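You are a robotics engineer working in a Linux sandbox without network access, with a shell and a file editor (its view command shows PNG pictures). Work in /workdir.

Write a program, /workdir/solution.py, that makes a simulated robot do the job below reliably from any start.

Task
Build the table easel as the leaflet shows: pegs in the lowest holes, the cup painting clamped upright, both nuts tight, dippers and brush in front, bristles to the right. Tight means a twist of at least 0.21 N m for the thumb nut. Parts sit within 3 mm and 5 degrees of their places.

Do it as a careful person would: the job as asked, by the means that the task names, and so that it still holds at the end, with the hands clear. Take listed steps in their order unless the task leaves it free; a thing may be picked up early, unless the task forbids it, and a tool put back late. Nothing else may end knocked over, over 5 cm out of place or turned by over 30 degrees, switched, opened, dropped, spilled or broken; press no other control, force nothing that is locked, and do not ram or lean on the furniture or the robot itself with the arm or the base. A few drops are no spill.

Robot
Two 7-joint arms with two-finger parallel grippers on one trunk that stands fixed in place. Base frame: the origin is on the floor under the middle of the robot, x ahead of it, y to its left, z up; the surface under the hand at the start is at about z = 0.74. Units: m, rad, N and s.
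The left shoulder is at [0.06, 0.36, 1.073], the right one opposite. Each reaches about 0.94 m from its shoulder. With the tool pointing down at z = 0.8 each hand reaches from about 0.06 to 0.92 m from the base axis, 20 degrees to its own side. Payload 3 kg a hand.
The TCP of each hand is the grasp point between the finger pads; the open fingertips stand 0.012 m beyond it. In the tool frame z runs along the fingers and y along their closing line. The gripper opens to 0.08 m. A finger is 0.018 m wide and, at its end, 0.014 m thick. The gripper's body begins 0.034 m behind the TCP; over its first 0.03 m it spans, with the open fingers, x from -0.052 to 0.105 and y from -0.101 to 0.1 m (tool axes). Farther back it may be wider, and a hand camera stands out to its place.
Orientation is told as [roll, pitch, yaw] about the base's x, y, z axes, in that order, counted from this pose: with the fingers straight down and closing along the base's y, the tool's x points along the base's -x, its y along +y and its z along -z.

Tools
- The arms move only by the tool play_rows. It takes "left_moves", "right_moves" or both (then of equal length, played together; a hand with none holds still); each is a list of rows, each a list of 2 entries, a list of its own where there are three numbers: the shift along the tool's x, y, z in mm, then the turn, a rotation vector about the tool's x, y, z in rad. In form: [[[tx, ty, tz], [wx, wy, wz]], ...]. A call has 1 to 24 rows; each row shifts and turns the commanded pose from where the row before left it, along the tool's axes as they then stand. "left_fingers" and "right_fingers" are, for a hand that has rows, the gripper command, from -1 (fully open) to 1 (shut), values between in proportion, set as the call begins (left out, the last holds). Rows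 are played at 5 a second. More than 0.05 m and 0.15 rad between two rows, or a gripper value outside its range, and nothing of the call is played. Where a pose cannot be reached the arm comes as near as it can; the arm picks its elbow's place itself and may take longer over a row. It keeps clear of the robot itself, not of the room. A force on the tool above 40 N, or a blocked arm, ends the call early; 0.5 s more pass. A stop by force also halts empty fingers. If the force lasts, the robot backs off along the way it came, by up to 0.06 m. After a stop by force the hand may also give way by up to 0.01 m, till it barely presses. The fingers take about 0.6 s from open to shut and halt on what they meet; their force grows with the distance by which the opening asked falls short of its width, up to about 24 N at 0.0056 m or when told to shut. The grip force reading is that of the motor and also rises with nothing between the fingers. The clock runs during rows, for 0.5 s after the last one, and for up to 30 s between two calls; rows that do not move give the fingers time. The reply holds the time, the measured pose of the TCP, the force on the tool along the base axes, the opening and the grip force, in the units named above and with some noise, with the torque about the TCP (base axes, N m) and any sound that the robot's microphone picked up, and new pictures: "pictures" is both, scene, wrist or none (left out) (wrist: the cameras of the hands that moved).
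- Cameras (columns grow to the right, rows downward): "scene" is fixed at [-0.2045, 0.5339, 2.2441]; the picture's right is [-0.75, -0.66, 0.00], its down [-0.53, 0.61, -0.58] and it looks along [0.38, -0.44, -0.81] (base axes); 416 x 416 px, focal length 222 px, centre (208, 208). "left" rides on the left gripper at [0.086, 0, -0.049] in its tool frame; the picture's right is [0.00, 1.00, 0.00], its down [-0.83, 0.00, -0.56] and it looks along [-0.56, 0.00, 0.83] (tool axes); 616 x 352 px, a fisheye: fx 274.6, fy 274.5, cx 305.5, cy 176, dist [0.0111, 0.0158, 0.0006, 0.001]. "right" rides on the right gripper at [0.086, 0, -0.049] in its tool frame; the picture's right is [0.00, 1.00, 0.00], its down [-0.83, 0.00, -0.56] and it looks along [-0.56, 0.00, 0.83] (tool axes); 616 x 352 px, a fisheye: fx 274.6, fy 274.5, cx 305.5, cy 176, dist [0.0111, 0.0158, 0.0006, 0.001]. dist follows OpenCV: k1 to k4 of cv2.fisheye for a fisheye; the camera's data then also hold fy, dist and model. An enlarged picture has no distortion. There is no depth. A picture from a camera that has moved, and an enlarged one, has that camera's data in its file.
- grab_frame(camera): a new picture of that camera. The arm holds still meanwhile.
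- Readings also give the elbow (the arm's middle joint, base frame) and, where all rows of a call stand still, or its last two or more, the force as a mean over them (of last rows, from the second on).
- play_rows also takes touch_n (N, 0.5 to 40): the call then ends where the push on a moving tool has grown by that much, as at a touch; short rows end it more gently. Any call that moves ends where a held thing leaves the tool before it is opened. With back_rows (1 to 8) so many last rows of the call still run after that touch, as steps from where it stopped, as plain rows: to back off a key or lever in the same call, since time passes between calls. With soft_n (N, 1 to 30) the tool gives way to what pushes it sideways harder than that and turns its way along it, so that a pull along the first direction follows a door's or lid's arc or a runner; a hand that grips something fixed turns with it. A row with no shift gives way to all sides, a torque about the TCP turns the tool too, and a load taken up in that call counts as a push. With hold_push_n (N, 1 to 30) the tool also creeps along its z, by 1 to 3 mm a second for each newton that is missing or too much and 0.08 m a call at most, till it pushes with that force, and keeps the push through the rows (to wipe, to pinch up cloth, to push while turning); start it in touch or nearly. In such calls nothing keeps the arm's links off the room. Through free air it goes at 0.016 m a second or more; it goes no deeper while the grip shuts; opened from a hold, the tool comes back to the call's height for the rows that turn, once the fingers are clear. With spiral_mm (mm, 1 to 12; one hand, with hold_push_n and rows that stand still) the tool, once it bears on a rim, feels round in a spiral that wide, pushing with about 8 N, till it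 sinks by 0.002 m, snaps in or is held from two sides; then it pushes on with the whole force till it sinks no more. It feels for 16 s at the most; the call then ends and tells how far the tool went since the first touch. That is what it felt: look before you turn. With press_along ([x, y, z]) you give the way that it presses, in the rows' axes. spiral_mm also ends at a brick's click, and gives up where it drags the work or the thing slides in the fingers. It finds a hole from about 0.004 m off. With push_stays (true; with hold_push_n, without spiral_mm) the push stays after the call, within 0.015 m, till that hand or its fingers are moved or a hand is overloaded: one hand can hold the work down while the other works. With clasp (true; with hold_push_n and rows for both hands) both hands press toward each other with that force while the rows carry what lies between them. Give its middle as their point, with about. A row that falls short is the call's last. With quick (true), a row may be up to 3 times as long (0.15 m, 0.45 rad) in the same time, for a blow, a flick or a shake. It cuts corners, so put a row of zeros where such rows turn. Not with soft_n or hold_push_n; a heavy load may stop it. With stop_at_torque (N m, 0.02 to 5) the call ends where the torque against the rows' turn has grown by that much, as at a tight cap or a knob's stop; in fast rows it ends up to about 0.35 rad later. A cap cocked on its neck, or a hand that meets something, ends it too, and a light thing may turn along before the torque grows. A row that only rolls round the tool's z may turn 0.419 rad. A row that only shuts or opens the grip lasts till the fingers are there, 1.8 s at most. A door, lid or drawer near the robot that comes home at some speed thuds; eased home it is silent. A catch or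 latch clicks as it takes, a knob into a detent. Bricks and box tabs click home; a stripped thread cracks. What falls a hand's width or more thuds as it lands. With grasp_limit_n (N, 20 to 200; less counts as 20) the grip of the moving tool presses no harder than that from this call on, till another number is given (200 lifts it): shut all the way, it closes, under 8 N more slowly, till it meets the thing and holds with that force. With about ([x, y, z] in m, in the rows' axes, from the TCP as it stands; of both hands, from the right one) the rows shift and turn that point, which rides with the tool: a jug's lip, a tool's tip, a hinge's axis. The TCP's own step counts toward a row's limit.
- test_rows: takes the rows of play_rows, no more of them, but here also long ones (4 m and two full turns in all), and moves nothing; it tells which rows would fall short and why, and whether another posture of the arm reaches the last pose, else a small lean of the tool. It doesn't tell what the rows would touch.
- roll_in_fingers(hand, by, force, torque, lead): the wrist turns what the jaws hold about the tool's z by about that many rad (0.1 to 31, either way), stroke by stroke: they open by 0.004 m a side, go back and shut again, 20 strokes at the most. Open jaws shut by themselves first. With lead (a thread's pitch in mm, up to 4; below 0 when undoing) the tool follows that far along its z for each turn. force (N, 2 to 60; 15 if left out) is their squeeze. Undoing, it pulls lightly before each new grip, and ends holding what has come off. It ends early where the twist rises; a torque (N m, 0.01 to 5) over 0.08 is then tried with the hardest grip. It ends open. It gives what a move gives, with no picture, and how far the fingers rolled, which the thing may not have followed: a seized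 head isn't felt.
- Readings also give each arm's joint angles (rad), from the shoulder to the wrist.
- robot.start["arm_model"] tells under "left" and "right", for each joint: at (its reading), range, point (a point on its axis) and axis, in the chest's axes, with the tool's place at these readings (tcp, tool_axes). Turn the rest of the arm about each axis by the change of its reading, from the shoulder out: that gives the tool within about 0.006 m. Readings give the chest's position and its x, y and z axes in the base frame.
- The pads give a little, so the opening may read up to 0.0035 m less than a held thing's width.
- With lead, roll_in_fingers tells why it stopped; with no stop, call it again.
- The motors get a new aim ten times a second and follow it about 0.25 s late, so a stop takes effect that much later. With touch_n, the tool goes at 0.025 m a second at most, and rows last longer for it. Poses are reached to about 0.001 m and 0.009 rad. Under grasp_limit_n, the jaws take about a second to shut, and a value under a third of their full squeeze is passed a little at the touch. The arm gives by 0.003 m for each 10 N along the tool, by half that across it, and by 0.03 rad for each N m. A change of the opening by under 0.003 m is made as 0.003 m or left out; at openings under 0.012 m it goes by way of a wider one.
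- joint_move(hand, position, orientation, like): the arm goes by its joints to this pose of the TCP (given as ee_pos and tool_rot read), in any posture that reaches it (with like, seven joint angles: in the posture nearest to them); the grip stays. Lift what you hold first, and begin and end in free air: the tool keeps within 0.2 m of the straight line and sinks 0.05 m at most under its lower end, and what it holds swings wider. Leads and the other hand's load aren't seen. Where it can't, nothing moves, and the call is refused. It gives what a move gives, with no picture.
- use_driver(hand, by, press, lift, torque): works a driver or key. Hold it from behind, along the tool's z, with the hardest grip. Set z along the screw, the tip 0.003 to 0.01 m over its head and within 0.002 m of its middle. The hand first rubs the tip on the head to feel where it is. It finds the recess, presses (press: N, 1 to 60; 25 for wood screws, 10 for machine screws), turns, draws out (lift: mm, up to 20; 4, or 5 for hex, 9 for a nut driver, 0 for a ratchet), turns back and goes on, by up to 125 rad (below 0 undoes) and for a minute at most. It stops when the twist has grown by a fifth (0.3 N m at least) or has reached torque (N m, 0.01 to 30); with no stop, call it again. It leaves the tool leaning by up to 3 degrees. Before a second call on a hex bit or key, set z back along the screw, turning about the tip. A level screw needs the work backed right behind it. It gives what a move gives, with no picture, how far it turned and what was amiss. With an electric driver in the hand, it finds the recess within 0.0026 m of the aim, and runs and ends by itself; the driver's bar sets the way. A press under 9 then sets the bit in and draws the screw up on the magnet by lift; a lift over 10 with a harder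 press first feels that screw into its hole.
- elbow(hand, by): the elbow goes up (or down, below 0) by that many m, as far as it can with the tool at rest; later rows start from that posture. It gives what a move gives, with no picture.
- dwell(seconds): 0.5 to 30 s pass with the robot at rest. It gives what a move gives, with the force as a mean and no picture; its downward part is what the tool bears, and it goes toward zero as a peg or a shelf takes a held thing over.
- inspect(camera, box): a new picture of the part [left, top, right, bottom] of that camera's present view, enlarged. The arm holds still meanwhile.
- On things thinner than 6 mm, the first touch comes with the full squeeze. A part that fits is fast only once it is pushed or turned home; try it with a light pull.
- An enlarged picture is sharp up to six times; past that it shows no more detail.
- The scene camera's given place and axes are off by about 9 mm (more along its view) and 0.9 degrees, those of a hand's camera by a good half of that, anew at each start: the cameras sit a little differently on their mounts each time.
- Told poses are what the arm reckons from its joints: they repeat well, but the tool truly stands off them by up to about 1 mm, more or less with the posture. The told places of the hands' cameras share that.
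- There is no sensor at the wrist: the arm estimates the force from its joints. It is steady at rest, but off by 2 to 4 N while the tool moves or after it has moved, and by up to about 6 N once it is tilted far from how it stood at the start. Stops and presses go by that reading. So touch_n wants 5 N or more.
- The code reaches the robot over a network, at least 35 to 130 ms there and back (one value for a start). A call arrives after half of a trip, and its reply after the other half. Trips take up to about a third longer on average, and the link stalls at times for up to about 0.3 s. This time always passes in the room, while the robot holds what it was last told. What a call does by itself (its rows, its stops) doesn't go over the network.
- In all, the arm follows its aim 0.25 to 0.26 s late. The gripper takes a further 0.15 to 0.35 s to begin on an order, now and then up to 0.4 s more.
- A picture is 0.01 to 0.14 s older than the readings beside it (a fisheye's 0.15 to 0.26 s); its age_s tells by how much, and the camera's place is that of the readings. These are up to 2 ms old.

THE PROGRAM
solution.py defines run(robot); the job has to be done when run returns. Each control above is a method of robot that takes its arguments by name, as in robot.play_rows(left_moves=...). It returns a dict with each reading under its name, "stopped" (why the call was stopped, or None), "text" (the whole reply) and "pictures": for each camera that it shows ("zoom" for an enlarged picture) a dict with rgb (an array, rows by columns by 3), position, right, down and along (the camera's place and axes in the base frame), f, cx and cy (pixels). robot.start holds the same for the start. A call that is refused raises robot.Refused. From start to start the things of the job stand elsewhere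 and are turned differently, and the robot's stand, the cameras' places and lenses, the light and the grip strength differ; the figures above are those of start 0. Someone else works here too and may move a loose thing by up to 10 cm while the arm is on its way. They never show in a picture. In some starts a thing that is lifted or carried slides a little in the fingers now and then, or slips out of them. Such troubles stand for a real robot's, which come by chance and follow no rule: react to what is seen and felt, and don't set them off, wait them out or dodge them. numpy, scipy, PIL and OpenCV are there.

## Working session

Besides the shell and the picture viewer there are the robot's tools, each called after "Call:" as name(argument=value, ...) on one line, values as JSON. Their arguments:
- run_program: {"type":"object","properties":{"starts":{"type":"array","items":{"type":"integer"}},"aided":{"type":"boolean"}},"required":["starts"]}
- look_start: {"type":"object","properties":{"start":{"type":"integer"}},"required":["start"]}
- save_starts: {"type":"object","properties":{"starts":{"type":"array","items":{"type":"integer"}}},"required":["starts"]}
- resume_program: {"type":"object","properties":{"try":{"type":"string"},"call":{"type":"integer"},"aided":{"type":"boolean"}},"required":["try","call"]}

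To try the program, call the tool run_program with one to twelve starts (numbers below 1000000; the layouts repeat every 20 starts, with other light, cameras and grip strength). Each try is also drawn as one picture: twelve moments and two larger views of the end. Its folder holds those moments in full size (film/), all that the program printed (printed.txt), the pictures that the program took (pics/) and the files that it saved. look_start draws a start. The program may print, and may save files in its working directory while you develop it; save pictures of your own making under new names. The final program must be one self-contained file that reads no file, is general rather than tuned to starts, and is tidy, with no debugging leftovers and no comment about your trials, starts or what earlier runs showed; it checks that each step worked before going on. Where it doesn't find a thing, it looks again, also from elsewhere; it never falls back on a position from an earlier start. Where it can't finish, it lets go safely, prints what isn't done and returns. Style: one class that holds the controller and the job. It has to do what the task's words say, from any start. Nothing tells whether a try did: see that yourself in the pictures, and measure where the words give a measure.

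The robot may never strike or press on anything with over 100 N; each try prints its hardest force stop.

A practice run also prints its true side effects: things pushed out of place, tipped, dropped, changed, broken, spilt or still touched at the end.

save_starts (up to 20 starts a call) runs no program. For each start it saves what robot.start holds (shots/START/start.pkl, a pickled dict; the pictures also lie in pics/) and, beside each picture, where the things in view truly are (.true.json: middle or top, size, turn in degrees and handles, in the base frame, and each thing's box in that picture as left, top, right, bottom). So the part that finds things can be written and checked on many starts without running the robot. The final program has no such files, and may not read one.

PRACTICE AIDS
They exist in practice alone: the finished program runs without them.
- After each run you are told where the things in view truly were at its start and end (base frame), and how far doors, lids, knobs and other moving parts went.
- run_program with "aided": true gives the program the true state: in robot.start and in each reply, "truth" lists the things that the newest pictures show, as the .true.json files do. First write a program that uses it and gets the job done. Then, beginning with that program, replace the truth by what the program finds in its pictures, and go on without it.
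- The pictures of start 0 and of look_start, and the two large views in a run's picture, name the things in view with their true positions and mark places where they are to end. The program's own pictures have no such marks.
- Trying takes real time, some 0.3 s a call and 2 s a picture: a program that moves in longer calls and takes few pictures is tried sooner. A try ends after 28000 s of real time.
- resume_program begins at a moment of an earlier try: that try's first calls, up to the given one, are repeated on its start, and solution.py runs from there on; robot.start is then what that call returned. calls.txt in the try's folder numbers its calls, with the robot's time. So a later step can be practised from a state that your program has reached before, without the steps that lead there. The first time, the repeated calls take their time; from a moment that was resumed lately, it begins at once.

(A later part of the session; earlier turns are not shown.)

```bash
cd /workdir; cat src/62_handle.py src/64_steps.py; cat dev/d1.py
```

```text
    # ------------------------------------------------------------ taking and setting down

    def take(self, plan):
        name, hand, grip = plan.name, plan.hand, plan.grip
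        part, way_out = self.parts[name], self.way_out(name)
        self.set_place(name, self.place(name) @ plan.like, part.base)
        on_part = inverse(self.place(name)) @ plan.tool
        self.travel(hand, plan.tool @ shift(z=-HOVER))
        resting = spread((2.5, 2.5, 0.7), (1, 1, 1.5), frame(turn=self.place(name)[:3, :3].T))
        part.lost = True
        if not self.observe([name], resting, self.snap(hand, self.extent(name, 12)))[0]:
            raise RuntimeError(f'the {name} is not where it was')
        tool = self.place(name) @ on_part
        for opening in (grip.opening, grip.width + 4):
            self.move(hand, [tool @ shift(z=-30)], 15, **self.fingers(hand, opening))
            self.play(hand, [(tool @ shift(z=grip.sink), 4)] * 2, touch_n=7)
            if (inverse(tool) @ self.tool(hand))[2, 3] > -2.5:
                break
        else:
            self.missed.append(tool)
            self.move(hand, [tool @ shift(z=-HOVER)], 15)
            raise RuntimeError(f'the fingers met something beside the {name}')
        self.set_fingers(hand, 0)
        if not -4.5 < self.opening(hand) - grip.width < 7:
            self.set_fingers(hand, grip.opening)
            self.move(hand, [tool @ shift(z=-HOVER)], 15)
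            raise RuntimeError(f'the {name} is not between the fingers')
        off = as_six(inverse(self.tool(hand)) @ self.place(name) @ grip.pose)
        place = self.place(name)
        part.taken_from = part if part.base else target((), place, place[:3, :3].T @ way_out, slack=12)
        self.arms[hand].held, part.plan, part.stage, part.lost = name, plan, 'held', False
        part.base, part.pose = hand, nudge(off * (1, 0, 1, 0, 1, 0)) @ inverse(grip.pose)
        self.move(hand, [moved(tool, way_out)], 4)

    def check_grip(self, hand):
        """Raises if the part that a hand should hold is gone."""
        name = self.arms[hand].held
        if self.opening(hand) < 0.6 * self.parts[name].plan.grip.width - 1:
            self.let_go(name, self.place(name), None, 'loose')
            self.parts[name].lost = True
            self.arms[hand].aim = self.told(hand)
            raise RuntimeError(f'the {name} slipped out of the fingers')

    def let_go(self, name, place, base, stage):
        part = self.parts[name]
        self.arms[part.plan.hand].held, part.stage = None, stage
        self.set_place(name, place, base)

    def gap_doubt(self, names, doubt, points):
        """The doubt (3 x 3) about where points of the first part are, counted from the nearest of the others."""
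        places, total = [self.place(name) for name in names], 0
        for point in points:
            link = np.zeros((3, len(names), 6))
            others = sorted(range(1, len(names)), key=lambda i: np.linalg.norm(places[i][:3, 3] - point))
            for i, sign in zip([0, *others], (1, -1)):
                link[:, i] = sign * adjoint(moved(places[i], -point))[:3]
            total = total + link.reshape(3, -1) @ doubt @ link.reshape(3, -1).T
        return total / len(points)

    def sight(self, plan, goal):
        """Looks at a held part and at what is to carry it in the same pictures, till it is sure how they lie."""
        name, on = plan.name, plan.target.on
        part, names = self.parts[name], [name, *on]
        doubt = block_diag(spread((2, 0.7, 2), (0.2, 2, 0.4), inverse(part.pose)) * plan.attempts ** 2,
                           *(spread((1.5, 1.5, 0.5), (0.1, 0.1, 0.5) if other == 'foot' else (0.6, 0.6, 0.15)) for other in on))
        joints, way = carry(self.place(name), part.kind.joints), unit(goal[:3, :3] @ part.entry)
        points, views, seen = np.vstack([joints, carry(goal, part.kind.joints)]), [], set()
        if self.sees(plan.hand, points):
            seen, doubt = self.observe(names, doubt, self.snap(plan.hand, around(points, 30)))
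        for _ in range(4):
            gap = self.gap_doubt(names, doubt, joints)
            if len(seen) == len(names) and np.trace(gap) - 0.8 * way @ gap @ way < (0.5 + 0.15 * len(views)) ** 2:
                return
            views.append(self.look(points, (170, 240, 320, 400), (15, 30, 45, 60), names, 45, gap, views))
            more, doubt = self.observe(names, doubt, views[-1])
            seen |= more
        if len(seen) < len(names):
            self.parts['foot'].lost = not seen.issuperset(on)
            raise RuntimeError(f'the {min(set(names) - seen)} is not where it should be')

    def goal(self, plan, height=0.0):
        """Where a held part is to be when it is so far before the place where it is let go."""
        return self.seat(plan.target) @ plan.target.short @ frame(height * unit(plan.target.entry)) @ plan.turn

    def way_to(self, plan, height):
        return carry(self.goal(plan, height) - self.place(plan.name), self.parts[plan.name].kind.joints.mean(0))

    def height(self, plan):
        way = self.way_to(plan, 0)
        return way @ (way - self.way_to(plan, 1))

    def line_up(self, plan):
        """Brings a held part to just before what is to carry it."""
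        part, hand, length = self.parts[plan.name], plan.hand, np.linalg.norm(plan.target.entry)
        self.travel(hand, self.goal(plan, length + 25) @ inverse(part.pose))
        self.move(hand, [self.goal(plan, length + 10) @ inverse(part.pose)], 5)
        if plan.target.on:
            self.sight(plan, self.goal(plan, length))
        self.move(hand, [self.goal(plan, length + 8) @ inverse(part.pose)], 3)

    def enter(self, plan):
        """Feels the way in; where the part meets a rim, it tries again a little to the side. Tells whether it got in."""
        name, hand, target = plan.name, plan.hand, plan.target
        length, held = np.linalg.norm(target.entry), self.parts[name].pose
        inside = max(length - 5, 0) if target.press else 0
        across = self.goal(plan)[:3, :3] @ np.array([np.roll(unit(target.entry), k) for k in (1, 2)]).T
        for aside in PECKS:
            self.set_place(name, moved(self.tool(hand) @ held, across @ aside), hand)
            self.slide(hand, [(self.way_to(plan, length + 4), 2)] * 2)
            if not self.slide(hand, [(self.way_to(plan, inside), 1)], touch_n=6) or self.height(plan) < target.slack:
                return True
        self.parts[name].pose = held
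        return False

    def put(self, plan):
        name, hand, target = plan.name, plan.hand, plan.target
        length, way_to = np.linalg.norm(target.entry), functools.partial(self.way_to, plan)
        plan.attempts += 1
        self.line_up(plan)
        free = self.force(hand)
        if self.enter(plan) and target.press:
            near = min(self.height(plan), 3)
            self.slide(hand, [(way_to(near), 4.5), (way_to(-2 - 0.5 * target.press), 1)], touch_n=target.press)
        left = self.height(plan)
        if left > target.slack:
            self.slide(hand, [(way_to(length + 10), 4)])
            raise RuntimeError(f'the {name} stopped {left:.0f} mm short')
        self.ease(hand, unit(way_to(1) - way_to(0)), free)
        clear = way_to(length + 25)
        stage = 'set' if target is self.parts[name] else 'loose'
        if target.on:
            self.let_go(name, self.place(name) @ inverse(plan.turn), 'foot', stage)
        else:
            self.let_go(name, target.seat, None, stage)
        self.set_fingers(hand, plan.grip.opening)
        self.slide(hand, [(clear, 10)])
        self.arms[hand].aim = self.told(hand)

    def put_back(self, plan):
        """Sets a held part down where it was taken."""
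        plan.target, plan.turn = self.parts[plan.name].taken_from, np.eye(4)
        self.put(plan)

    def ease(self, hand, back, free):
        """Backs off till the force on the tool is about what it was in free air."""
        for _ in range(3):
            push = (self.force(hand) - free) @ back
            if push < 4:
                return
            self.slide(hand, [(0.3 * push * back, 2)] * 2)

    def push(self, name, spot, pitches):
        """Pushes a part along the x axis of spot with the tips of the shut fingers, till they are at that spot."""
        tools = np.array([spot @ spin(Z, yaw) @ spin(Y, -pitch) @ DOWN @ shift(7.5, 0, -10.5)
                          for yaw in (0, 10, -10) for pitch in pitches])
        runs = np.stack([moved(tools, -back * spot[:3, 0]) for back in (0, 20)], 1)
        costs = {hand: self.effort(hand, runs, 0, self.surroundings(hand, [name])) + np.arange(len(tools)) / 3
                 + np.linalg.norm((self.tool(hand) - spot)[:3, 3]) / 60 for hand in HANDS}
        hand = min(HANDS, key=lambda hand: costs[hand].min())
        if costs[hand].min() == np.inf:
            raise RuntimeError(f'there is no room to push the {name}')
        end, before = runs[np.argmin(costs[hand])]
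        self.travel(hand, before @ shift(z=-45))
        self.set_fingers(hand, 0)
        self.move(hand, [before], 10)
        self.slide(hand, [((end - self.tool(hand))[:3, 3], 1.5)] * 2, touch_n=12)
        self.move(hand, [before, before @ shift(z=-45)], 10)

    def review(self, name, doubt):
        """Looks at a part that has been let go, and at what carries it."""
        part, names, views = self.parts[name], [name, *self.parts[name].on], []
        edges = part.kind.model.edges
        points = carry(self.place(name), edges[::len(edges) // 30, 0])
        doubt = block_diag(doubt, *[spread(1, (0.4, 0.8, 0.2))] * len(part.on))
        for _ in range(3):
            views.append(self.look(points, (260, 340), (15, 30, 45), [name], 35, self.gap_doubt(names, doubt, points), views))
            if name in self.observe(names, doubt, views[-1])[0]:
                return
        part.lost = self.parts['foot'].lost = True
        raise RuntimeError(f'the {name} is not where it was put')

    def offset(self, name):
        """How far a part is from its seat."""
        part = self.parts[name]
        return np.linalg.norm(carry(self.place(name) - self.seat(part), part.kind.joints.mean(0)))

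    # ------------------------------------------------------------ the steps of the leaflet

    def straighten_painting(self):
        """The painting leans forward in its groove; under the clamp it stays as it is pushed."""
        for further in np.arange(4) * 1.2:
            self.review('painting', spread((1, 1, 0.7), (0.3, 2.5, 0.3)))
            lean = np.degrees(as_six(inverse(self.place('foot')) @ self.place('painting'))[4])
            if lean > -2:
                return
            upright = self.place('painting') @ spin(Y, -1.2 - lean)
            self.push('painting', upright @ shift(further - 2, 0, 95), (42, 46, 38, 50))
            self.set_place('painting', upright, 'foot')
        raise RuntimeError('the painting does not stay upright')

    def tighten(self, name):
        """Runs a nut down its stud. The hand sinks and strays a little as it rolls, so it is set right between the calls.
        Where the pads slip before the higher torque, the lower one will do: it is still above what counts as tight."""
        part = self.parts[name]
        grip = part.kind.grips[0]
        choices = {hand: self.giving(hand, name, grip, part, self.surroundings(hand, [name])) for hand in HANDS}
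        hand = min(HANDS, key=lambda hand: choices[hand][0])
        self.travel(hand, self.seat(part) @ part.short @ choices[hand][1] @ grip.pose @ shift(z=-35))
        if not self.observe([name], spread((1.5, 1.5, 0.3), 0.5), self.snap(hand, self.extent(name, 12)))[0]:
            self.review(name, spread((2, 2, 3), 1))
        axis = self.place(name)[:3, 3] * (1, 1, 0) + self.seat(part)[2, 3] * Z
        while True:
            over = axis + (25 - min(part.rolled / (2 * np.pi), 6)) * Z
            self.move(hand, [frame(over) @ spin(Z, heading(self.tool(hand))) @ DOWN], 5, **self.fingers(hand, grip.opening))
            reply = self.call('roll_in_fingers', hand=hand, by=17, force=40, lead=1,
                              torque=float(np.interp(part.rolled, (35, 52), NUT_TORQUES)))
            part.rolled, self.arms[hand].aim = part.rolled + reply['fingers rolled'], self.told(hand)
            if reply['stopped'] or part.rolled > 85:
                break
        self.move(hand, [moved(self.tool(hand), 35 * Z)], 10)
        if 'torque asked' not in (reply['stopped'] or ''):
            raise RuntimeError(f'the {name} does not get tight')

    def finish(self, name):
        """Does what is left to do once a part has been let go at its seat, and checks that it sits there."""
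        part = self.parts[name]
        if part.kind.model is PEG:
            self.push(name, self.seat(part) @ shift(PEG.bounds[0, 0] + 0.5), (35, 30, 40))
        if part.kind.model is NUT:
            self.tighten(name)
        if part.on:
            self.set_place(name, self.seat(part), 'foot')
        if part.kind.model is CLAMP:
            self.straighten_painting()
        self.review(name, spread(2, (1, 2, 1)) if part.on else spread((2, 2, 0.5), (0.1, 0.1, 1)))
        if part.on and self.offset(name) > 3:
            if part.doubted and part.kind.model is not PEG and part.kind.model is not NUT:
                part.stage = 'loose'
            part.doubted = not part.doubted
            raise RuntimeError(f'the {name} seems to sit {self.offset(name):.0f} mm off')
        part.stage = 'done'

    def install(self, name):
        """Takes a part on from whatever stage it has reached."""
        part = self.parts[name]
        while part.stage != 'done':
            lost = [other for other in self.parts if self.parts[other].lost]
            held = [self.parts[arm.held].plan for arm in self.arms.values() if arm.held]
            if lost:
                self.seek(lost[0])
            elif held and held[0].attempts < 3:
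                self.put(held[0])
            elif held:
                self.put_back(held[0])
            elif part.stage == 'loose':
                self.take(self.plan(name, part) or self.detour(name))
            else:
                self.finish(name)

    def persist(self, step, *arguments):
        """Tries a step several times, avoiding the viewpoints and grips that have failed."""
        self.shunned, self.missed = [], []
        for tries_left in reversed(range(TRIES)):
            try:
                return step(*arguments)
            except RuntimeError as trouble:
                if not tries_left:
                    raise
                print(f'Trying again: {trouble}.')
                self.shunned += [] if self.last_eye is None else [self.last_eye]

    def withdraw(self):
        """Sets down what is still held and takes the hands away from the work."""
        for arm in self.arms.values():
            if arm.held:
                self.put_back(self.parts[arm.held].plan)
        for hand, arm in self.arms.items():
            self.travel(hand, arm.park)

    def run(self):
        try:
            self.survey()
            self.choose_site()
            for name in self.parts:
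                self.persist(self.install, name)
            self.persist(self.straighten_painting)
            print('The easel is built.')
        except RuntimeError as trouble:
            undone = [name for name, part in self.parts.items() if part.stage != 'done']
            print(f'Giving up: {trouble}. Not done: {", ".join(undone) or "the painting upright"}.')
        with contextlib.suppress(RuntimeError):
            self.persist(self.withdraw)
def run(robot):
    rng = np.random.default_rng(int(np.asarray(robot.start['pictures']['left']['rgb'], np.int64).sum()))
    side = lambda: ('right ', 'left ')[rng.integers(2)]
    drops = {side() + ('upright', 'peg')[rng.integers(2)], side() + 'washer', 'left nut', side() + 'dipper', 'brush'}
    say('drops', drops)
    b = EaselBuilder(Proxy(robot)); _follow = EaselBuilder.follow
    def follow(self, hand, poses, joints):
        arm = self.arms[hand]
        if arm.held not in drops: return _follow(self, hand, poses, joints)
        drops.remove(arm.held)
        lengths = np.r_[0, np.cumsum(np.linalg.norm(np.diff(poses[:, :3, 3], axis=0), axis=1))]
        at = rng.uniform(0.03, 0.8) * lengths[-1]; k = int(np.searchsorted(lengths, at)); u = (at - lengths[k - 1]) / (lengths[k] - lengths[k - 1])
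        q = joints[k - 1] + u * (joints[k] - joints[k - 1])
        if k == 1:
            p = poses[0] + u * (poses[1] - poses[0]); self.move(hand, [p], 30)
        else:
            p = forward(arm, q[None])[0][0]
            _follow(self, hand, np.array([*poses[:k], p, p]), np.array([*joints[:k], q, q]))
        say('DROP', arm.held, show(self.place(arm.held)), 'tray', show(inverse(self.tray) @ self.place(arm.held)))
        self.set_fingers(hand, self.opening(hand) + 10); self.call('dwell', seconds=1.5); self.set_fingers(hand, 0)
        say('did not fall'); raise RuntimeError('test')
    EaselBuilder.follow = follow
    _finish = EaselBuilder.finish
    def finish(self, name):
        if name == 'left nut': self.parts[name].stage = 'done'
        else: _finish(self, name)
    EaselBuilder.finish = finish
    global TRIES; TRIES = 5
    b.survey(); b.choose_site()
    for name, part in b.parts.items():
        try: b.persist(b.install, name)
        except RuntimeError as e:
            say('FAILED', name, e); save(b, 'failed')
            if not name.endswith(('washer', 'nut', 'dipper', 'brush')): break
            try: b.persist(b.withdraw)
            except RuntimeError: break
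            part.lost, part.stage = False, 'done'
            if name.endswith('washer'): b.parts[name.replace('washer', 'nut')].stage = 'done'
    say('END')
```

```bash
cd /workdir; cat /tmp/t3.py; cat /tmp/t4.py; cat dev/fake.py; cat dev/tail.py; cat dev/x.py; cat dev/ed.py
```

```text
import warnings,sys;warnings.simplefilter('ignore')
exec(open('/workdir/dev/fake.py').read())
C=[(144,153,'right peg'),(154,139,'right peg'),(145,134,'right peg'),(152,174,'left peg'),(143,147,'right peg'),(146,118,'left upright'),(147,103,'left upright'),(148,140,'left upright'),(158,113,'left upright'),(155,459,'left nut'),(155,538,'left dipper')]
for s,c,n in eval(sys.argv[1]):
    b=state(f'046_start{s}',c);b.missed=[];t=time.time()
    print('==',s,n,'spots',len(b.free_spots(n)),'in way',b.in_the_way(n))
    try:
        p=b.plan(n,b.parts[n]) or b.detour(n);print('   ',p.name,p.hand,f'{p.cost:.0f}',p.grip.width,p.tool[:3,2],'to',show(inverse(b.tray)@b.seat(p.target)),f'{time.time()-t:.0f}s',flush=True)
    except RuntimeError as e: print('   ',e,f'{time.time()-t:.0f}s');explain(b,n,2)
import warnings,sys;warnings.simplefilter('ignore')
exec(open('/workdir/dev/fake.py').read())
def top(b,extra=()):
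    im=np.full((1100,2200,3),255,np.uint8);T=inverse(b.tray)
    def dr(P,blocks,col):
        for bl in blocks:
            c=carry(T@P,corners(bl));u=np.c_[(850-c[:,1])*2,(130-c[:,0])*2].astype(np.int32)
            cv2.polylines(im,[cv2.convexHull(u)],True,col,2)
    for P,bl in b.bodies(): dr(P,bl,(0,0,0))
    for P,bl,col in extra: dr(P,bl,col)
    return cv2.resize(im,None,fx=.4,fy=.4,interpolation=cv2.INTER_AREA)
if __name__=='__main__':
  ims=[]
  for s,c,n in [(154,139,'right peg'),(145,134,'right peg'),(147,103,'left upright'),(148,140,'left upright'),(158,113,'left upright'),(146,118,'left upright')]:
    b=state(f'046_start{s}',c);b.missed=[];part=b.parts[n];ex=[(b.place(n),part.kind.model.blocks,(255,0,0))]
    for sp in b.free_spots(n)[:80]:
        with b.supposing():
            b.set_place(n,sp.seat,None);p2=b.plan(n,part)
        ex.append((sp.seat,part.kind.model.blocks,(0,200,0) if p2 else (0,0,255)))
    ims.append(top(b,ex))
  cv2.imwrite('/tmp/a.png',np.vstack([np.hstack(ims[i:i+2]) for i in (0,2,4)]))
import time,subprocess,pickle,json,glob
subprocess.run('cp /workdir/solution.py /tmp/sol_keep.py; /workdir/dev/build.sh; cp /workdir/solution.py /tmp/sol_clean.py; cp /tmp/sol_keep.py /workdir/solution.py',shell=True)
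exec(compile(open('/tmp/sol_clean.py').read(),'/tmp/sol_clean.py','exec'))
np.set_printoptions(precision=2,suppress=True,linewidth=220)
def show(T): return f"{T[:3,3]} {Rotation.from_matrix(T[:3,:3]).as_euler('xyz',degrees=True)}"
def truth(s):
    out={}
    for h in('scene','left','right'):
        for t in json.load(open(f'/workdir/shots/{s}/pics/000_{h}.true.json'))['things']: out[(t['name'],tuple(t['centre']))]=t
    return list(out.values())
def fake(s):
    b=EaselBuilder(Record(start=pickle.load(open(f'/workdir/shots/{s}/start.pkl','rb'))));tr=truth(s)
    g=lambda n:[t for t in tr if t['name']==n]
    P=lambda t:shift(t['centre'][0]*1000,t['centre'][1]*1000,752)@spin(Z,t['yaw']+90)
    p=g('small cup painting')[0];u=g('easel upright')[0];b.tray=P(p)
    for n,part in b.parts.items():
        if part.holder is not None: b.set_place(n,b.tray@part.holder,None)
    for n,k in(('foot','easel foot'),('ledge','dark easel ledge'),('clamp','easel clamp bar'),('rail','easel head rail')): b.set_place(n,P(g(k)[0]),None)
    for n,k in(('nut','thumb nut'),('dipper','small steel dipper')):
        for side,t in zip(('right','left'),sorted(g(k),key=lambda t:-t['centre'][1])): b.set_place(f'{side} {n}',P(t),None)
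    return b
def dry(b,easel,verbose=False):
    out={};b.parts['foot'].seat=easel
    with b.supposing():
        for n,p in b.parts.items():
            out[n]=pl=b.plan(n,p);b.set_place(n,b.seat(p),None)
    return out
NAMES=['body1','body2','blackbox','stalk','link7','bump','camera','wrist1','wrist2','forearm','disc']+['fing']*6
def why(b,hand,name,tools,opening):
    arm=b.arms[hand];best=[]
    mv=np.hstack([arm_solids(arm,tools),solids(tools,finger_blocks(opening))])
    obs={n:solids(b.place(n),p.kind.model.blocks)[0] for n,p in b.parts.items() if n!=name and p.pose is not None}
    obs['tray']=solids(b.tray,TRAY.blocks)[0];obs['room']=solids(b.tray,ROOM_BLOCKS)[0]
    for k in range(mv.shape[1]):
        for n,o in obs.items():
            c=clearance(mv[:,k:k+1],o).min()
            if c<(3 if k>10 else 10): best.append((round(c,1),NAMES[k],n))
    return f"strain {strain(arm,tools).max():.2f} "+str([(float(a),x,y) for a,x,y in sorted(best)[:4]])
def upto(b,easel,name):
    for n,p in b.parts.items():
        if n==name: break
        b.set_place(n,easel if n=='foot' else b.seat(p),None);p.stage='done'
def state(run,call):
    b=EaselBuilder.__new__(EaselBuilder);d,_,_=pickle.load(open(glob.glob(f'/workdir/runs/{run}*/state_{call:04d}.pkl')[0],'rb'));vars(b).update(d)
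    site=b.parts['foot'].seat
    for item in LEAFLET: vars(b.parts[item.name]).update(vars(item))
    b.parts['foot'].seat=site
    return b
def lv(run,i):
    d=pickle.load(open(glob.glob(f'/workdir/runs/{run}*/v{i:03d}.pkl')[0],'rb'));v=Record(**d)
    v.image=d['image'].astype(np.float32)/255;return v
def states(run): return sorted(int(f[-8:-4]) for f in glob.glob(f'/workdir/runs/{run}*/state_*.pkl'))
def explain(b,n,most=4):
    part=b.parts[n];print(n,show(b.place(n)),'x',b.place(n)[:3,0],'z',b.place(n)[:3,2],'tray',(inverse(b.tray)@b.place(n))[:3,3])
    for hand in HANDS:
        fixed=b.surroundings(hand,[n]);arm=b.arms[hand];rows=[]
        for g in part.kind.grips:
            tools=b.place(n)@part.kind.alike@g.pose
            s=strain(arm,tools);r=np.minimum(clearance(arm_solids(arm,tools),fixed,14),5*clearance(solids(tools,finger_blocks(g.opening)),fixed,3))
            bad=np.maximum(s-1,0)*30+np.maximum(2-r,0);i=np.argmin(bad)
            rows.append((bad[i],g,tools[i]))
        rows.sort(key=lambda r:r[0])
        for bad,g,t in rows[:most]:
            c=b.taking(hand,n,g,fixed)[0];m=b.giving(hand,n,g,part,fixed)[0]
            print(f'  {hand} w{g.width} o{g.opening} d{g.depth} dir',t[:3,2],f'take {c:.0f} give {m:.0f}',why(b,hand,n,t[None],g.opening))


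# ======================================================== development only
import time, pickle, os, glob, traceback
np.set_printoptions(precision=2, suppress=True, linewidth=200)
DEV = Record(calls=0, n=0, t0=time.time(), quiet=False)
def show(T): return f"{T[:3,3]} {Rotation.from_matrix(T[:3,:3]).as_euler('xyz',degrees=True)}"
_print = print
def log(*a):
    with open('log.txt', 'a') as f: _print(f'[{DEV.calls}]', *a, file=f)
def say(*a): log(*a); _print(f'[{DEV.calls}]', *a)
class Proxy:
    def __init__(s, robot): s.r = robot; s.start = robot.start; s.Refused = robot.Refused
    def __getattr__(s, k):
        def f(**kw):
            r = getattr(s.r, k)(**kw); DEV.calls += 1
            for l in r['text'].split('\n'):
                if l and not l.startswith(('left_','right_','time_s','chest','left joints','right joints','taken','every row')) and 'times; it has' not in l: log('   >>', k, l[:300])
            if r.get('stopped'): log('   STOP', r['stopped'][:200])
            return r
        return f
_snap = EaselBuilder.snap
def snap(self, hand, points=None):
    v = _snap(self, hand, points); v.n = DEV.n; DEV.n += 1
    d = dict(vars(v)); d['image'] = (v.image * 255).round().astype(np.uint8); d['fits'] = []; d['call'] = DEV.calls
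    v.dump = d; pickle.dump(d, open(f'v{v.n:03d}.pkl', 'wb'))
    return v
EaselBuilder.snap = snap
_fit = fit
def fit(model, guess, views, doubt, cover=(), search=True):
    r = _fit(model, guess, views, doubt, cover, search)
    name = [k for k, m in globals().items() if m is model][0]
    for v in views:
        if hasattr(v, 'dump'):
            v.dump['fits'].append(dict(name=name, guess=guess, pose=r.pose, score=r.score, share=r.share, doubt=doubt, cover=list(cover), count=len(r.points)))
            pickle.dump(v.dump, open(f'v{v.n:03d}.pkl', 'wb'))
            if not DEV.quiet: log(f'   fit v{v.n} {name} share {r.share:.2f} score {r.score:.2f} n {len(r.points)} change', as_six(inverse(guess) @ r.pose) * [1, 1, 1, 57.3, 57.3, 57.3])
    return r
def wrap(name, before=None, after=None):
    f = getattr(EaselBuilder, name, None)
    if f is None: return
    def g(self, *a, **k):
        if before: before(self, *a, **k)
        r = f(self, *a, **k)
        if after: after(self, r, *a, **k)
        return r
    setattr(EaselBuilder, name, g)
def save(self, tag):
    d = {k: v for k, v in vars(self).items() if k != 'robot'}
    pickle.dump((d, DEV.calls, DEV.n), open(f'state_{DEV.calls:04d}.pkl', 'wb'))
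    log(f'=== STATE {tag} robot time {self.readings["time_s"]} real {time.time() - DEV.t0:.0f}')
def restore(robot, runid, call):
    self = EaselBuilder.__new__(EaselBuilder)
    d, DEV.calls, DEV.n = pickle.load(open(glob.glob(f'/workdir/runs/{runid}*/state_{call:04d}.pkl')[0], 'rb'))
    vars(self).update(d); self.robot = Proxy(robot); self.readings.update(robot.start)
    site = self.parts['foot'].seat
    for item in LEAFLET: vars(self.parts[item.name]).update(vars(item))
    self.parts['foot'].seat = site
    for a in self.arms.values(): a.park = frame(a.shoulder * (1, 1.12, 1) + (350, 0, 50)) @ DOWN
    return self
def quiet(v): DEV.quiet = v
wrap('detect', lambda s, *a, **k: quiet(True), lambda s, r, *a, **k: (quiet(False), log('   detect', np.array([f.score for f in r[:6]]))))
wrap('calibrate', None, lambda s, r, h: log('calib', h, as_six(s.arms[h].lens_error) * [1, 1, 1, 1e3, 1e3, 1e3], 'tilt', as_six(frame(turn=s.arms[h].tilt))[3:] * 1000, 'foot', show(s.place('foot'))))
wrap('find_loose', None, lambda s, r, n, *a, **k: log('found', n, show(s.place(n)) if r else 'NOT'))
wrap('find_tray', None, lambda s, r, *a: log('tray', r and show(s.tray)))
wrap('observe', None, lambda s, r, n, d, v: [log('   obs', k, show(s.place(k))) for k in n])
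wrap('gap_doubt', None, lambda s, r, n, d, p: log('   gap', np.sqrt(np.diag(r)), 'off', as_six(inverse(s.seat(s.parts[n[0]])) @ s.place(n[0]))[:3]) if len(n) > 1 else 0)
def ori(p,yaw=0,pitch=0,roll=0): return frame(p)@spin(Z,yaw)@spin(X,roll)@spin(Y,-pitch)@DOWN
_play = EaselBuilder.play
def play(self, hand, legs, **o):
    r = _play(self, hand, legs, **o)
    if legs[-1][1] < 16:
        d = as_six(inverse(legs[-1][0]) @ self.tool(hand))
        log(f'   play {hand} {o} to', legs[-1][0][:3, 3], 'err', (self.tool(hand) - legs[-1][0])[:3, 3], d[3:] * 1000, 'F', np.array(self.readings[hand + '_contact_force']), f'w {self.opening(hand):.1f}')
    return r
EaselBuilder.play = play
wrap('set_fingers', None, lambda s, r, h, o: log('   fingers', h, o, s.opening(h), s.readings[h + '_grasp_force'], 'F', np.array(s.readings[h + '_contact_force'])))
wrap('take', lambda s, p: log('TAKE', p.name, p.hand, f'{p.cost:.1f}', show(p.tool @ DOWN), 'opening', p.grip.opening))
wrap('put', lambda s, p: log('PUT', p.name))
wrap('choose_site', None, lambda s, r: (log('site', show(inverse(s.tray) @ s.parts['foot'].seat), show(s.parts['foot'].seat)), save(s, 'survey')))
wrap('install', None, lambda s, r, n, *a, **k: (log('  off seat', as_six(inverse(s.seat(s.parts[n])) @ s.place(n)) * [1, 1, 1, 57.3, 57.3, 57.3]) if s.parts[n].on else 0, save(s, n)))
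def swivel(b, hand):
    arm = b.arms[hand]; t = b.told(hand); st = posture(arm, t[None, :3, 3], t[None, :3, 2])
    e = np.array(b.readings[hand + '_elbow']) * 1000
    return f"{hand} tcp {t[:3,3].round()} tw {twist(arm, t[None])[0]:.0f} lean {st.lean[0]:.2f} elbow {e.round()} side {(e - arm.shoulder) @ st.side[0]:.0f} q {np.array(b.readings[hand + '_joint angles'])} t {b.readings['time_s']}"
wrap('follow', None, lambda s, r, h, p, j: log('   went', [tuple(x) for x in p[1:-1, :3, 3].round().astype(int).tolist()], swivel(s, h), 'dq', np.abs(np.array(s.readings[h + '_joint angles']) - j[-1]).max().round(2)))
def steps(robot, runid, call, names, prep=None):
    if runid: b = restore(robot, runid, call)
    else:
        b = EaselBuilder(Proxy(robot)); b.survey(); b.choose_site()
    if prep: prep(b)
    try:
        for n in names: b.persist(b.install, n)
    except Exception:
        log(traceback.format_exc()[-900:]); save(b, 'crash')
    return b
_slide = EaselBuilder.slide
def slide(self, hand, legs, **o):
    p = self.tool(hand)[:3, 3].copy(); EaselBuilder.play = _play
    try: r = _slide(self, hand, legs, **o)
    finally: EaselBuilder.play = play
    log(f'   slide {hand} {o} by', legs[-1][0], 'left', p + legs[-1][0] - self.tool(hand)[:3, 3], 'F', np.array(self.readings[hand + '_contact_force']), f'w {self.opening(hand):.1f}')
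    return r
EaselBuilder.slide = slide

def sight_before(s, p, g): DEV.held = s.parts[p.name].pose.copy()
def sight_after(s, r, p, g):
    d = as_six(frame(p.grip.pose[:3, 3] * 0) @ s.parts[p.name].pose @ inverse(DEV.held)) * [1, 1, 1, 57.3, 57.3, 57.3]
    log('   INHAND', p.name, d)
wrap('sight', sight_before, sight_after)
wrap('seek', lambda s, n: log('SEEK', n, show(s.place(n))), lambda s, r, n: log('   sought', n, s.parts[n].stage, show(s.place(n))))
def print(*a, **k):
    if a and isinstance(a[0], str) and a[0].startswith(('Trying again', 'Giving up')):
        say('!!!', *a)
        import sys
        fr = sys._getframe(1)
        if 'self' in fr.f_locals: save(fr.f_locals['self'], 'trouble')
    else: say(*a)
def whole(robot): EaselBuilder(Proxy(robot)).run()
def onward(robot, runid, call, prep=None):
    b = restore(robot, runid, call); b.survey = b.choose_site = lambda: None
    if prep: prep(b)
    global save
    _save = save
    def save(self, tag):
        k = {n: vars(self).pop(n) for n in ('survey', 'choose_site')}; _save(self, tag); vars(self).update(k)
    b.run()
def run(robot): whole(robot)
def sub(f,a,b,n=1):
    f='/workdir/'+f; s=open(f).read(); assert s.count(a)>=1,(f,a); assert n==0 or s.count(a)==n,(f,a,s.count(a)); open(f,'w').write(s.replace(a,b))
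```

```bash
cd /workdir; cat src/10_geometry.py src/20_parts.py src/35_arm.py
```

```text
import contextlib
import functools
import itertools
from types import SimpleNamespace as Record

import cv2
import numpy as np
from scipy.linalg import block_diag, eigh
from scipy.ndimage import maximum_filter1d
from scipy.optimize import least_squares
from scipy.spatial.transform import Rotation

X, Y, Z = np.eye(3)


# ---------------------------------------------------------------- poses (4 x 4, mm)

def frame(position=(0, 0, 0), turn=(0, 0, 0)):
    """A pose from a position and a rotation vector or matrix."""
    pose = np.eye(4)
    pose[:3, :3] = turn if np.ndim(turn) == 2 else Rotation.from_rotvec(turn).as_matrix()
    pose[:3, 3] = position
    return pose


def shift(x=0.0, y=0.0, z=0.0):
    return frame((x, y, z))


def spin(axis, degrees):
    return frame(turn=axis * np.radians(degrees))


def nudge(six):
    return frame(six[:3], six[3:])


def as_six(pose):
    return np.r_[pose[:3, 3], Rotation.from_matrix(pose[:3, :3]).as_rotvec()]


def inverse(pose):
    return frame(-pose[:3, :3].T @ pose[:3, 3], pose[:3, :3].T)


def adjoint(pose):
    """Turns a small motion in the pose's axes into the same motion in its parent's."""
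    turn = pose[:3, :3]
    return np.block([[turn, np.cross(pose[:3, 3], turn.T).T], [np.zeros((3, 3)), turn]])


def carry(pose, points):
    return np.asarray(points, float) @ pose[:3, :3].T + pose[:3, 3]


def moved(pose, by):
    """The pose shifted along the base axes."""
    return frame(by) @ pose


def unit(vectors):
    return vectors / (np.linalg.norm(vectors, axis=-1, keepdims=True) + 1e-12)


def heading(pose):
    """Yaw in degrees, read from the pose's y axis."""
    return np.degrees(np.arctan2(-pose[0, 1], pose[1, 1]))


def levelled(pose, height):
    return shift(*pose[:2, 3], height) @ spin(Z, heading(pose))


def wrapped(degrees):
    return (degrees + 180) % 360 - 180


def sizes(mm, degrees):
    return np.r_[np.broadcast_to(mm, 3), np.radians(np.broadcast_to(degrees, 3))]


def spread(mm, degrees, axes=np.eye(4)):
    """The covariance of a pose that errs by so much along and about the given axes (its own if left out)."""
    root = adjoint(axes) * sizes(mm, degrees)
    return root @ root.T


# ---------------------------------------------------------------- shapes

def box(x0, x1, y0, y1, z0, z1):
    return np.sort(np.array([[x0, y0, z0], [x1, y1, z1]], float), axis=0)


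def corners(block):
    return np.array(list(itertools.product(*block.T)))


def around(points, margin):
    return (points[:, None] + margin * np.vstack([np.eye(3), -np.eye(3)])).reshape(-1, 3)


def within(points, blocks):
    blocks = np.reshape(blocks, (-1, 2, 3))
    return ((points[:, None] > blocks[:, 0]) & (points[:, None] < blocks[:, 1])).all(2).any(1)


def hidden(points, eye, blocks):
    """Which points have one of the blocks between them and the eye."""
    ray = eye - points
    ray = np.where(np.abs(ray) < 1e-9, 1e-9, ray)[:, None]
    a, b = (blocks[:, 0] + 0.1 - points[:, None]) / ray, (blocks[:, 1] - 0.1 - points[:, None]) / ray
    enter, leave = np.minimum(a, b).max(2), np.maximum(a, b).min(2)
    return ((leave > np.maximum(enter, 0)) & (enter < 1)).any(1)


def line(start, end, step, normals=((0, 0, 0), (0, 0, 0))):
    """Edge samples: rows of point, tangent and the normals of the two faces that meet there."""
    start, end = np.array(start, float), np.array(end, float)
    count = max(2, int(np.linalg.norm(end - start) / step))
    points = np.linspace(start, end, count + 2)[1:-1]
    return np.stack(np.broadcast_arrays(points, unit(end - start), *np.array(normals, float)), 1)


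def ring(centre, radius, face, wall=False, count=40):
    """Samples of a circle that is seen from the side `face`; with `wall` also from outside."""
    face = np.array(face, float)
    turn = np.linspace(0, 2 * np.pi, count, endpoint=False)[:, None]
    out = np.cos(turn) * np.roll(face, 1) + np.sin(turn) * np.roll(face, 2)
    return np.stack(np.broadcast_arrays(centre + radius * out, np.cross(face, out), face,
                                        out if wall else face), 1)


def block_edges(blocks, cuts=(), step=2.5):
    """Samples of the creases of a body made of blocks with blocks cut out of it."""
    samples = []
    for block, axis, i, j in itertools.product([*blocks, *cuts], range(3), (0, 1), (0, 1)):
        ends = block.copy()
        ends[:, (axis + 1) % 3], ends[:, (axis + 2) % 3] = block[i, (axis + 1) % 3], block[j, (axis + 2) % 3]
        samples.append(line(*ends, step))
    samples = np.vstack(samples)
    filled = 0
    for a, b in itertools.product((-0.05, 0.05), repeat=2):
        probe = samples[:, 0] + a * np.roll(samples[:, 1], 1, 1) + b * np.roll(samples[:, 1], 2, 1)
        filled = filled + (within(probe, blocks) & ~within(probe, cuts))
    return samples[filled % 2 == 1]


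def shape(blocks, edges, rods=(), opaque=None):
    """blocks: room taken; edges: samples; rods: (start, end, radius), seen by their outlines;
    opaque: the blocks that hide the shape's own edges."""
    blocks = np.reshape(blocks, (-1, 2, 3))
    bounds = np.array([blocks[:, 0].min(0), blocks[:, 1].max(0)])
    return Record(blocks=blocks, edges=np.vstack(edges), rods=list(rods), bounds=bounds,
                  opaque=blocks if opaque is None else np.reshape(opaque, (-1, 2, 3)))


def seen_edges(model, eye):
    """Points and tangents of the model's edges that can be seen from the eye (model axes)."""
    edges = model.edges
    facing = np.einsum('nij,nj->ni', edges[:, 2:], unit(eye - edges[:, 0]))
    flat = (edges[:, 2] == edges[:, 3]).all(1)
    edges = [edges[(facing.max(1) > np.where(flat, 0.2, 0.05)) | ~edges[:, 2].any(1)]]
    for start, end, radius in model.rods:
        along = unit(np.subtract(end, start))
        towards = eye - start - along * ((eye - start) @ along)
        near = min(radius / np.linalg.norm(towards), 1)
        for side in (-1, 1):
            out = radius * (unit(towards) * near + side * np.cross(along, unit(towards)) * np.sqrt(1 - near ** 2))
            edges.append(line(start + out, end + out, max(0.7, np.linalg.norm(np.subtract(end, start)) / 40)))
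    edges = np.vstack(edges)
    edges = edges[~hidden(edges[:, 0], eye, model.opaque)]
    return edges[:, 0], edges[:, 1]
# ---------------------------------------------------------------- the kit
# Part axes are the easel's: x to the back, y to the left, z up, origin under the middle.

def post(radius, z0, z1):
    return box(-radius, radius, -radius, radius, z0, z1)


def make_foot():
    blocks = [box(-80, 80, 80, 120, 0, 30), box(-80, 80, -80, -120, 0, 30), box(-80, 50, -80, 80, 0, 18),
              box(-79, -55, 68, 76, 18, 39), box(-79, -55, -49, -41, 18, 39)]
    cuts = [box(26.75, 43.25, side * 87.75, side * 112.25, 4, 30) for side in (1, -1)]
    cuts += [box(-72.3, -61.7, y - 4, y + 4, 34, 39) for y in (72, -45)]
    return shape(blocks, [block_edges(blocks, cuts)] + [ring((-30, y, 18), 18.9, Z) for y in (40, -40)])


def make_upright():
    shaft, core = box(-7.8, 7.8, -11.8, 11.8, 4.2, 210.8), box(-6.2, 6.2, -10.2, 10.2, 0, 215)
    ends = block_edges([core], step=1.5)
    holes = [ring((8 * side, 0, z), 3.9, side * X) for side in (1, -1) for z in (45, 70, 95)]
    return shape([box(-8, 8, -12, 12, 0, 215), post(3, 215, 243)], [block_edges([shaft]), ends[ends[:, 1, 2] == 0], *holes],
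                 rods=[(216 * Z, 241 * Z, 2.9)], opaque=[shaft, core])


def make_bar(width, height, holes_at, groove):
    body = box(-width / 2, width / 2, -122, 122, 0, height)
    holes = [box(holes_at - 8.55, holes_at + 8.55, side * 87.45, side * 112.55, 0, height) for side in (1, -1)]
    return shape([body], [block_edges([body], holes + [groove])])


def make_rail():
    body = box(-12, 12, -118, 118, 0, 12)
    holes = [ring((0, y, 6 + 6 * side), 3.5, side * Z, count=24) for y in (100, -100) for side in (1, -1)]
    return shape([body], [block_edges([body]), *holes])


def make_painting():
    body = box(-2, 2, -90, 90, 0, 130)
    return shape([body], [block_edges([body])])


def make_peg():
    return shape([box(-18, 0, -7, 7, -7, 7), box(0, 20, -3.5, 3.5, -3.5, 3.5)],
                 [ring((-18, 0, 0), 6, -X), ring((0, 0, 0), 7, X, True), ring((20, 0, 0), 2.4, X, True, 16)],
                 rods=[(-17 * X, -0.5 * X, 7), (0.5 * X, 18.5 * X, 3.5)],
                 opaque=[box(-18, 0, -5, 5, -5, 5), box(-17, -1, -6.6, 6.6, -2, 2), box(-17, -1, -2, 2, -6.6, 6.6)])


def make_washer():
    return shape([post(11, 0, 3)], [ring(3 * Z, 11, Z, True, 60), ring(0 * Z, 11, -Z, True, 60),
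                                    ring(3 * Z, 3.6, Z, count=20)], opaque=[])


def make_nut():
    return shape([post(14, 6, 16), post(8, 0, 6)],
                 [ring(16 * Z, 13, Z, True, 60), ring(6 * Z, 13.8, -Z, True, 60), ring(16 * Z, 3.15, Z, count=20)],
                 rods=[(7 * Z, 15 * Z, 13.8)], opaque=[])


def make_dipper():
    return shape([post(18, 0, 30)], [ring(30 * Z, 18, Z, True, 60), ring(30 * Z, 16.5, Z, count=60),
                                     ring(0 * Z, 18, -Z, True, 60)], rods=[(Z, 29 * Z, 18)], opaque=[])


def make_brush():
    ends = [line((-5, -110, 0), (5, -110, 0), 1), line((-4, -52, 4), (4, -52, 4), 1),
            line((-5, -94, 2), (5, -94, 2), 1), line((-2, 110, 0), (2, 110, 0), 1)]
    return shape([box(-5.5, 5.5, -110, 110, -4.5, 4.5)], ends, opaque=[],
                 rods=[(-50 * Y, 20 * Y, 4.5), (20 * Y, 90 * Y, 4.5)])


def make_tray():
    """The mat and the holders on it; the origin lies on the mat under the painting."""
    mat = box(-285, 35, -130, 730, -12, 0)
    holders = [box(-14, 14, -35, 35, 0, 21.5), box(-30, 10, 530, 690, 0, 28),
               *(box(-85, -63, y - 12, y + 12, 0, 24) for y in (40, 100)),
               *(box(-265, -235, y - 4, y + 4, 0, 17) for y in (100, -30))]
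    return shape([mat, *holders], [block_edges([mat], step=8), block_edges(holders)])


FOOT, UPRIGHT, PEG, PAINTING, RAIL = make_foot(), make_upright(), make_peg(), make_painting(), make_rail()
LEDGE = make_bar(54, 22, 11, box(-10.5, -1.5, -92.5, 92.5, 4, 22))
CLAMP = make_bar(49, 18, 8.5, box(-20, 0, -122, 122, 0, 6))
WASHER, NUT, DIPPER, BRUSH, TRAY = make_washer(), make_nut(), make_dipper(), make_brush(), make_tray()


# ---------------------------------------------------------------- the arm and its room

HANDS = ('left', 'right')
OTHER = {'left': 'right', 'right': 'left'}
DOWN = spin(Y, 180)
OPEN = 80.0
HAND_BLOCKS = np.array([box(-21, 21, -102, 102, -60, -34), box(-30, 30, -102, 102, -106, -60),
                        box(-52, -20, -17, 17, -82, -46), box(20, 85, -6, 6, -100, -66),
                        box(-45, 45, -35, 35, -170, -105), box(-30, 30, -95, 95, -150, -106)])
CAMERA_MOUNT, CAMERA_BLOCKS = shift(90, 0, -65.5) @ spin(Y, -34), np.array([box(-13, 13, -13, 13, -13, 13)])
WRIST_BLOCKS = np.array([box(-48, 48, -48, 48, -90, 54), box(46, 140, -56, 56, -54, 54)])
FOREARM_BLOCKS = np.array([box(-70, 70, -70, 70, 100, 440), box(-66, 66, 25, 142, -66, 210)])


def finger_blocks(opening):
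    return np.array([box(-half, half, side * opening / 2, side * (opening / 2 + thick), z0, z1) for side in (1, -1)
                     for half, thick, z0, z1 in ((9, 14, -8, 12), (10.5, 22, -20, -8), (10.5, 27, -34, -20))])


def frames(origins, x_axes, z_axes):
    poses = np.tile(np.eye(4), (len(origins), 1, 1))
    poses[:, :3] = np.stack([x_axes, np.cross(z_axes, x_axes), z_axes, origins], 2)
    return poses


def posture(arm, positions, directions):
    """How the arm stands, elbow up, with the tool at these positions and pointing in these directions."""
    flange = positions - 207 * directions
    side = unit(np.cross(Z, flange - arm.shoulder))
    back = unit(np.cross(side, directions))
    wrist = flange + 88 * back
    span = np.linalg.norm(wrist - arm.shoulder, axis=1, keepdims=True)
    out = (wrist - arm.shoulder) / span
    ahead = (span ** 2 + 327 ** 2 - 393 ** 2) / (2 * span)
    elbow = arm.shoulder + ahead * out + np.sqrt(np.maximum(327 ** 2 - ahead ** 2, 0)) * np.cross(out, side)
    forearm = unit(wrist - elbow)
    bend = np.degrees(np.arctan2(-(forearm * back).sum(1), (forearm * directions).sum(1))) - 12
    return Record(side=side, back=back, span=span[:, 0], bend=bend, lean=np.abs((directions * side).sum(1)),
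                  wrist=frames(flange, back, directions), forearm=frames(wrist, unit(np.cross(side, forearm)), -forearm))


def twist(arm, tools):
    """The last joint's angle in degrees, counted from the middle of its range."""
    back = posture(arm, tools[:, :3, 3], tools[:, :3, 2]).back
    turn = np.arctan2((back * tools[:, :3, 1]).sum(1), (back * tools[:, :3, 0]).sum(1))
    return wrapped(np.degrees(turn) - arm.middle)


def strain(arm, tools):
    """How awkward tool poses are for the arm: 0 at ease, 1 at the limit."""
    stance = posture(arm, tools[:, :3, 3], tools[:, :3, 2])
    return np.max([(stance.span - 660) / 48, (330 - stance.span) / 60, (10 - stance.bend) / 30,
                   (stance.bend - 120) / 30, (stance.lean - 0.3) / 0.45, (np.abs(twist(arm, tools)) - 125) / 30,
                   (0.6 + tools[:, 2, 2]) / 0.4, np.zeros(len(tools))], 0)


def forward(arm, joints):
    """For rows of joint angles: the tool poses, and how each joint moves them (by 300 mm and rad)."""
    poses, lines = np.tile(np.eye(4), (len(joints), 1, 1)), []
    for point, axis, change in zip(arm.points, arm.axes, (joints - arm.joints).T):
        lines.append((poses[:, :3, :3] @ point + poses[:, :3, 3], poses[:, :3, :3] @ axis))
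        turn = np.tile(np.eye(4), (len(joints), 1, 1))
        turn[:, :3, :3] = Rotation.from_rotvec(np.outer(change, axis)).as_matrix()
        poses = poses @ frame(point) @ turn @ frame(-point)
    poses = poses @ arm.first
    return poses, np.stack([np.hstack([np.cross(axis, poses[:, :3, 3] - point) / 300, axis]) for point, axis in lines], 2)


def joints_for(arm, tools):
    """The joint angles, elbow up, that put the tool at each of the poses."""
    out = tools[:, :3, 3] - 207 * tools[:, :3, 2] - arm.shoulder
    joints = np.tile([0, 0.3, 0, 1.9, 0, 1.0, 0], (len(tools), 1))
    joints[:, 0] = np.arctan2(out[:, 1], out[:, 0]) * np.sign(arm.axes[0, 2])
    joints[:, 6] = np.radians(twist(arm, tools) + arm.middle) * arm.sense
    for _ in range(25):
        poses, gains = forward(arm, joints)
        turn = Rotation.from_matrix(tools[:, :3, :3] @ poses[:, :3, :3].swapaxes(1, 2)).as_rotvec()
        upright = -joints * (0, 0, 0.5, 0, 0.15, 0, 0)
        error = np.hstack([(tools - poses)[:, :3, 3] / 300, turn]) - (gains @ upright[..., None])[..., 0]
        change = upright + (np.linalg.pinv(gains) @ error[..., None])[..., 0]
        joints += change / np.maximum(1, np.abs(change).max(1, keepdims=True) / 0.3)
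    return joints


def glide(start, end, step):
    """Poses from start to end, which differ in position only."""
    return np.linspace(start, end, int(np.linalg.norm(end - start) / step) + 2)


def rows_through(start, legs):
    """Rows for play_rows that lead from start through legs of (pose, longest step)."""
    rows = []
    for end, step in legs:
        turn = as_six(inverse(start) @ end)[3:]
        count = int(max(np.linalg.norm((end - start)[:3, 3]) / step, np.linalg.norm(turn) / 0.145)) + 1
        stride = start[:3, :3].T @ (end - start)[:3, 3] / count
        rows += [[Rotation.from_rotvec(-turn * k / count).apply(stride).tolist(), (turn / count).tolist()]
                 for k in range(count)]
        start = end
    return rows


def solids(poses, blocks, margin=0.0):
    """Blocks placed at poses: for each its centre, its three axes and its half sizes."""
    poses = np.reshape(poses, (-1, 1, 4, 4))
    placed = np.empty((len(poses), len(blocks), 5, 3))
    placed[:, :, 1:4] = poses[..., :3, :3].swapaxes(-1, -2)
    placed[:, :, 0] = np.einsum('pbij,bi->pbj', placed[:, :, 1:4], blocks.mean(1)) + poses[..., :3, 3]
    placed[:, :, 4] = (blocks[:, 1] - blocks[:, 0]) / 2 + margin
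    return placed


def arm_solids(arm, tools, margin=0.0):
    stance, inward = posture(arm, tools[:, :3, 3], tools[:, :3, 2]), np.diag([1, -np.sign(arm.middle), 1, 1])
    return np.hstack([solids(tools, HAND_BLOCKS, margin), solids(tools @ CAMERA_MOUNT, CAMERA_BLOCKS, margin),
                      solids(stance.wrist, WRIST_BLOCKS, margin), solids(stance.forearm @ inward, FOREARM_BLOCKS, margin)])


def clearance(moving, fixed, plenty=40.0):
    """For each set of moving solids, the least gap to the fixed ones (negative where they overlap)."""
    def half_extent(items, axes):
        return np.einsum('nai,ni->na', np.abs(axes @ items[:, 1:4].swapaxes(1, 2)), items[:, 4])

    flat = moving.reshape(-1, 5, 3)
    apart = np.abs(flat[:, None, 0] - fixed[:, 0]) - half_extent(flat, np.eye(3))[:, None] - half_extent(fixed, np.eye(3))
    i, j = np.nonzero(apart.max(2) < plenty)
    a, b = flat[i], fixed[j]
    axes = np.hstack([a[:, 1:4], b[:, 1:4], unit(np.cross(a[:, 1:4, None], b[:, None, 1:4]) + 1e-6).reshape(-1, 9, 3)])
    gaps = np.abs(np.einsum('nai,ni->na', axes, b[:, 0] - a[:, 0])) - half_extent(a, axes) - half_extent(b, axes)
    least = np.full(len(flat), float(plenty))
    np.minimum.at(least, i, gaps.max(1))
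    return least.reshape(moving.shape[:2]).min(1)
```

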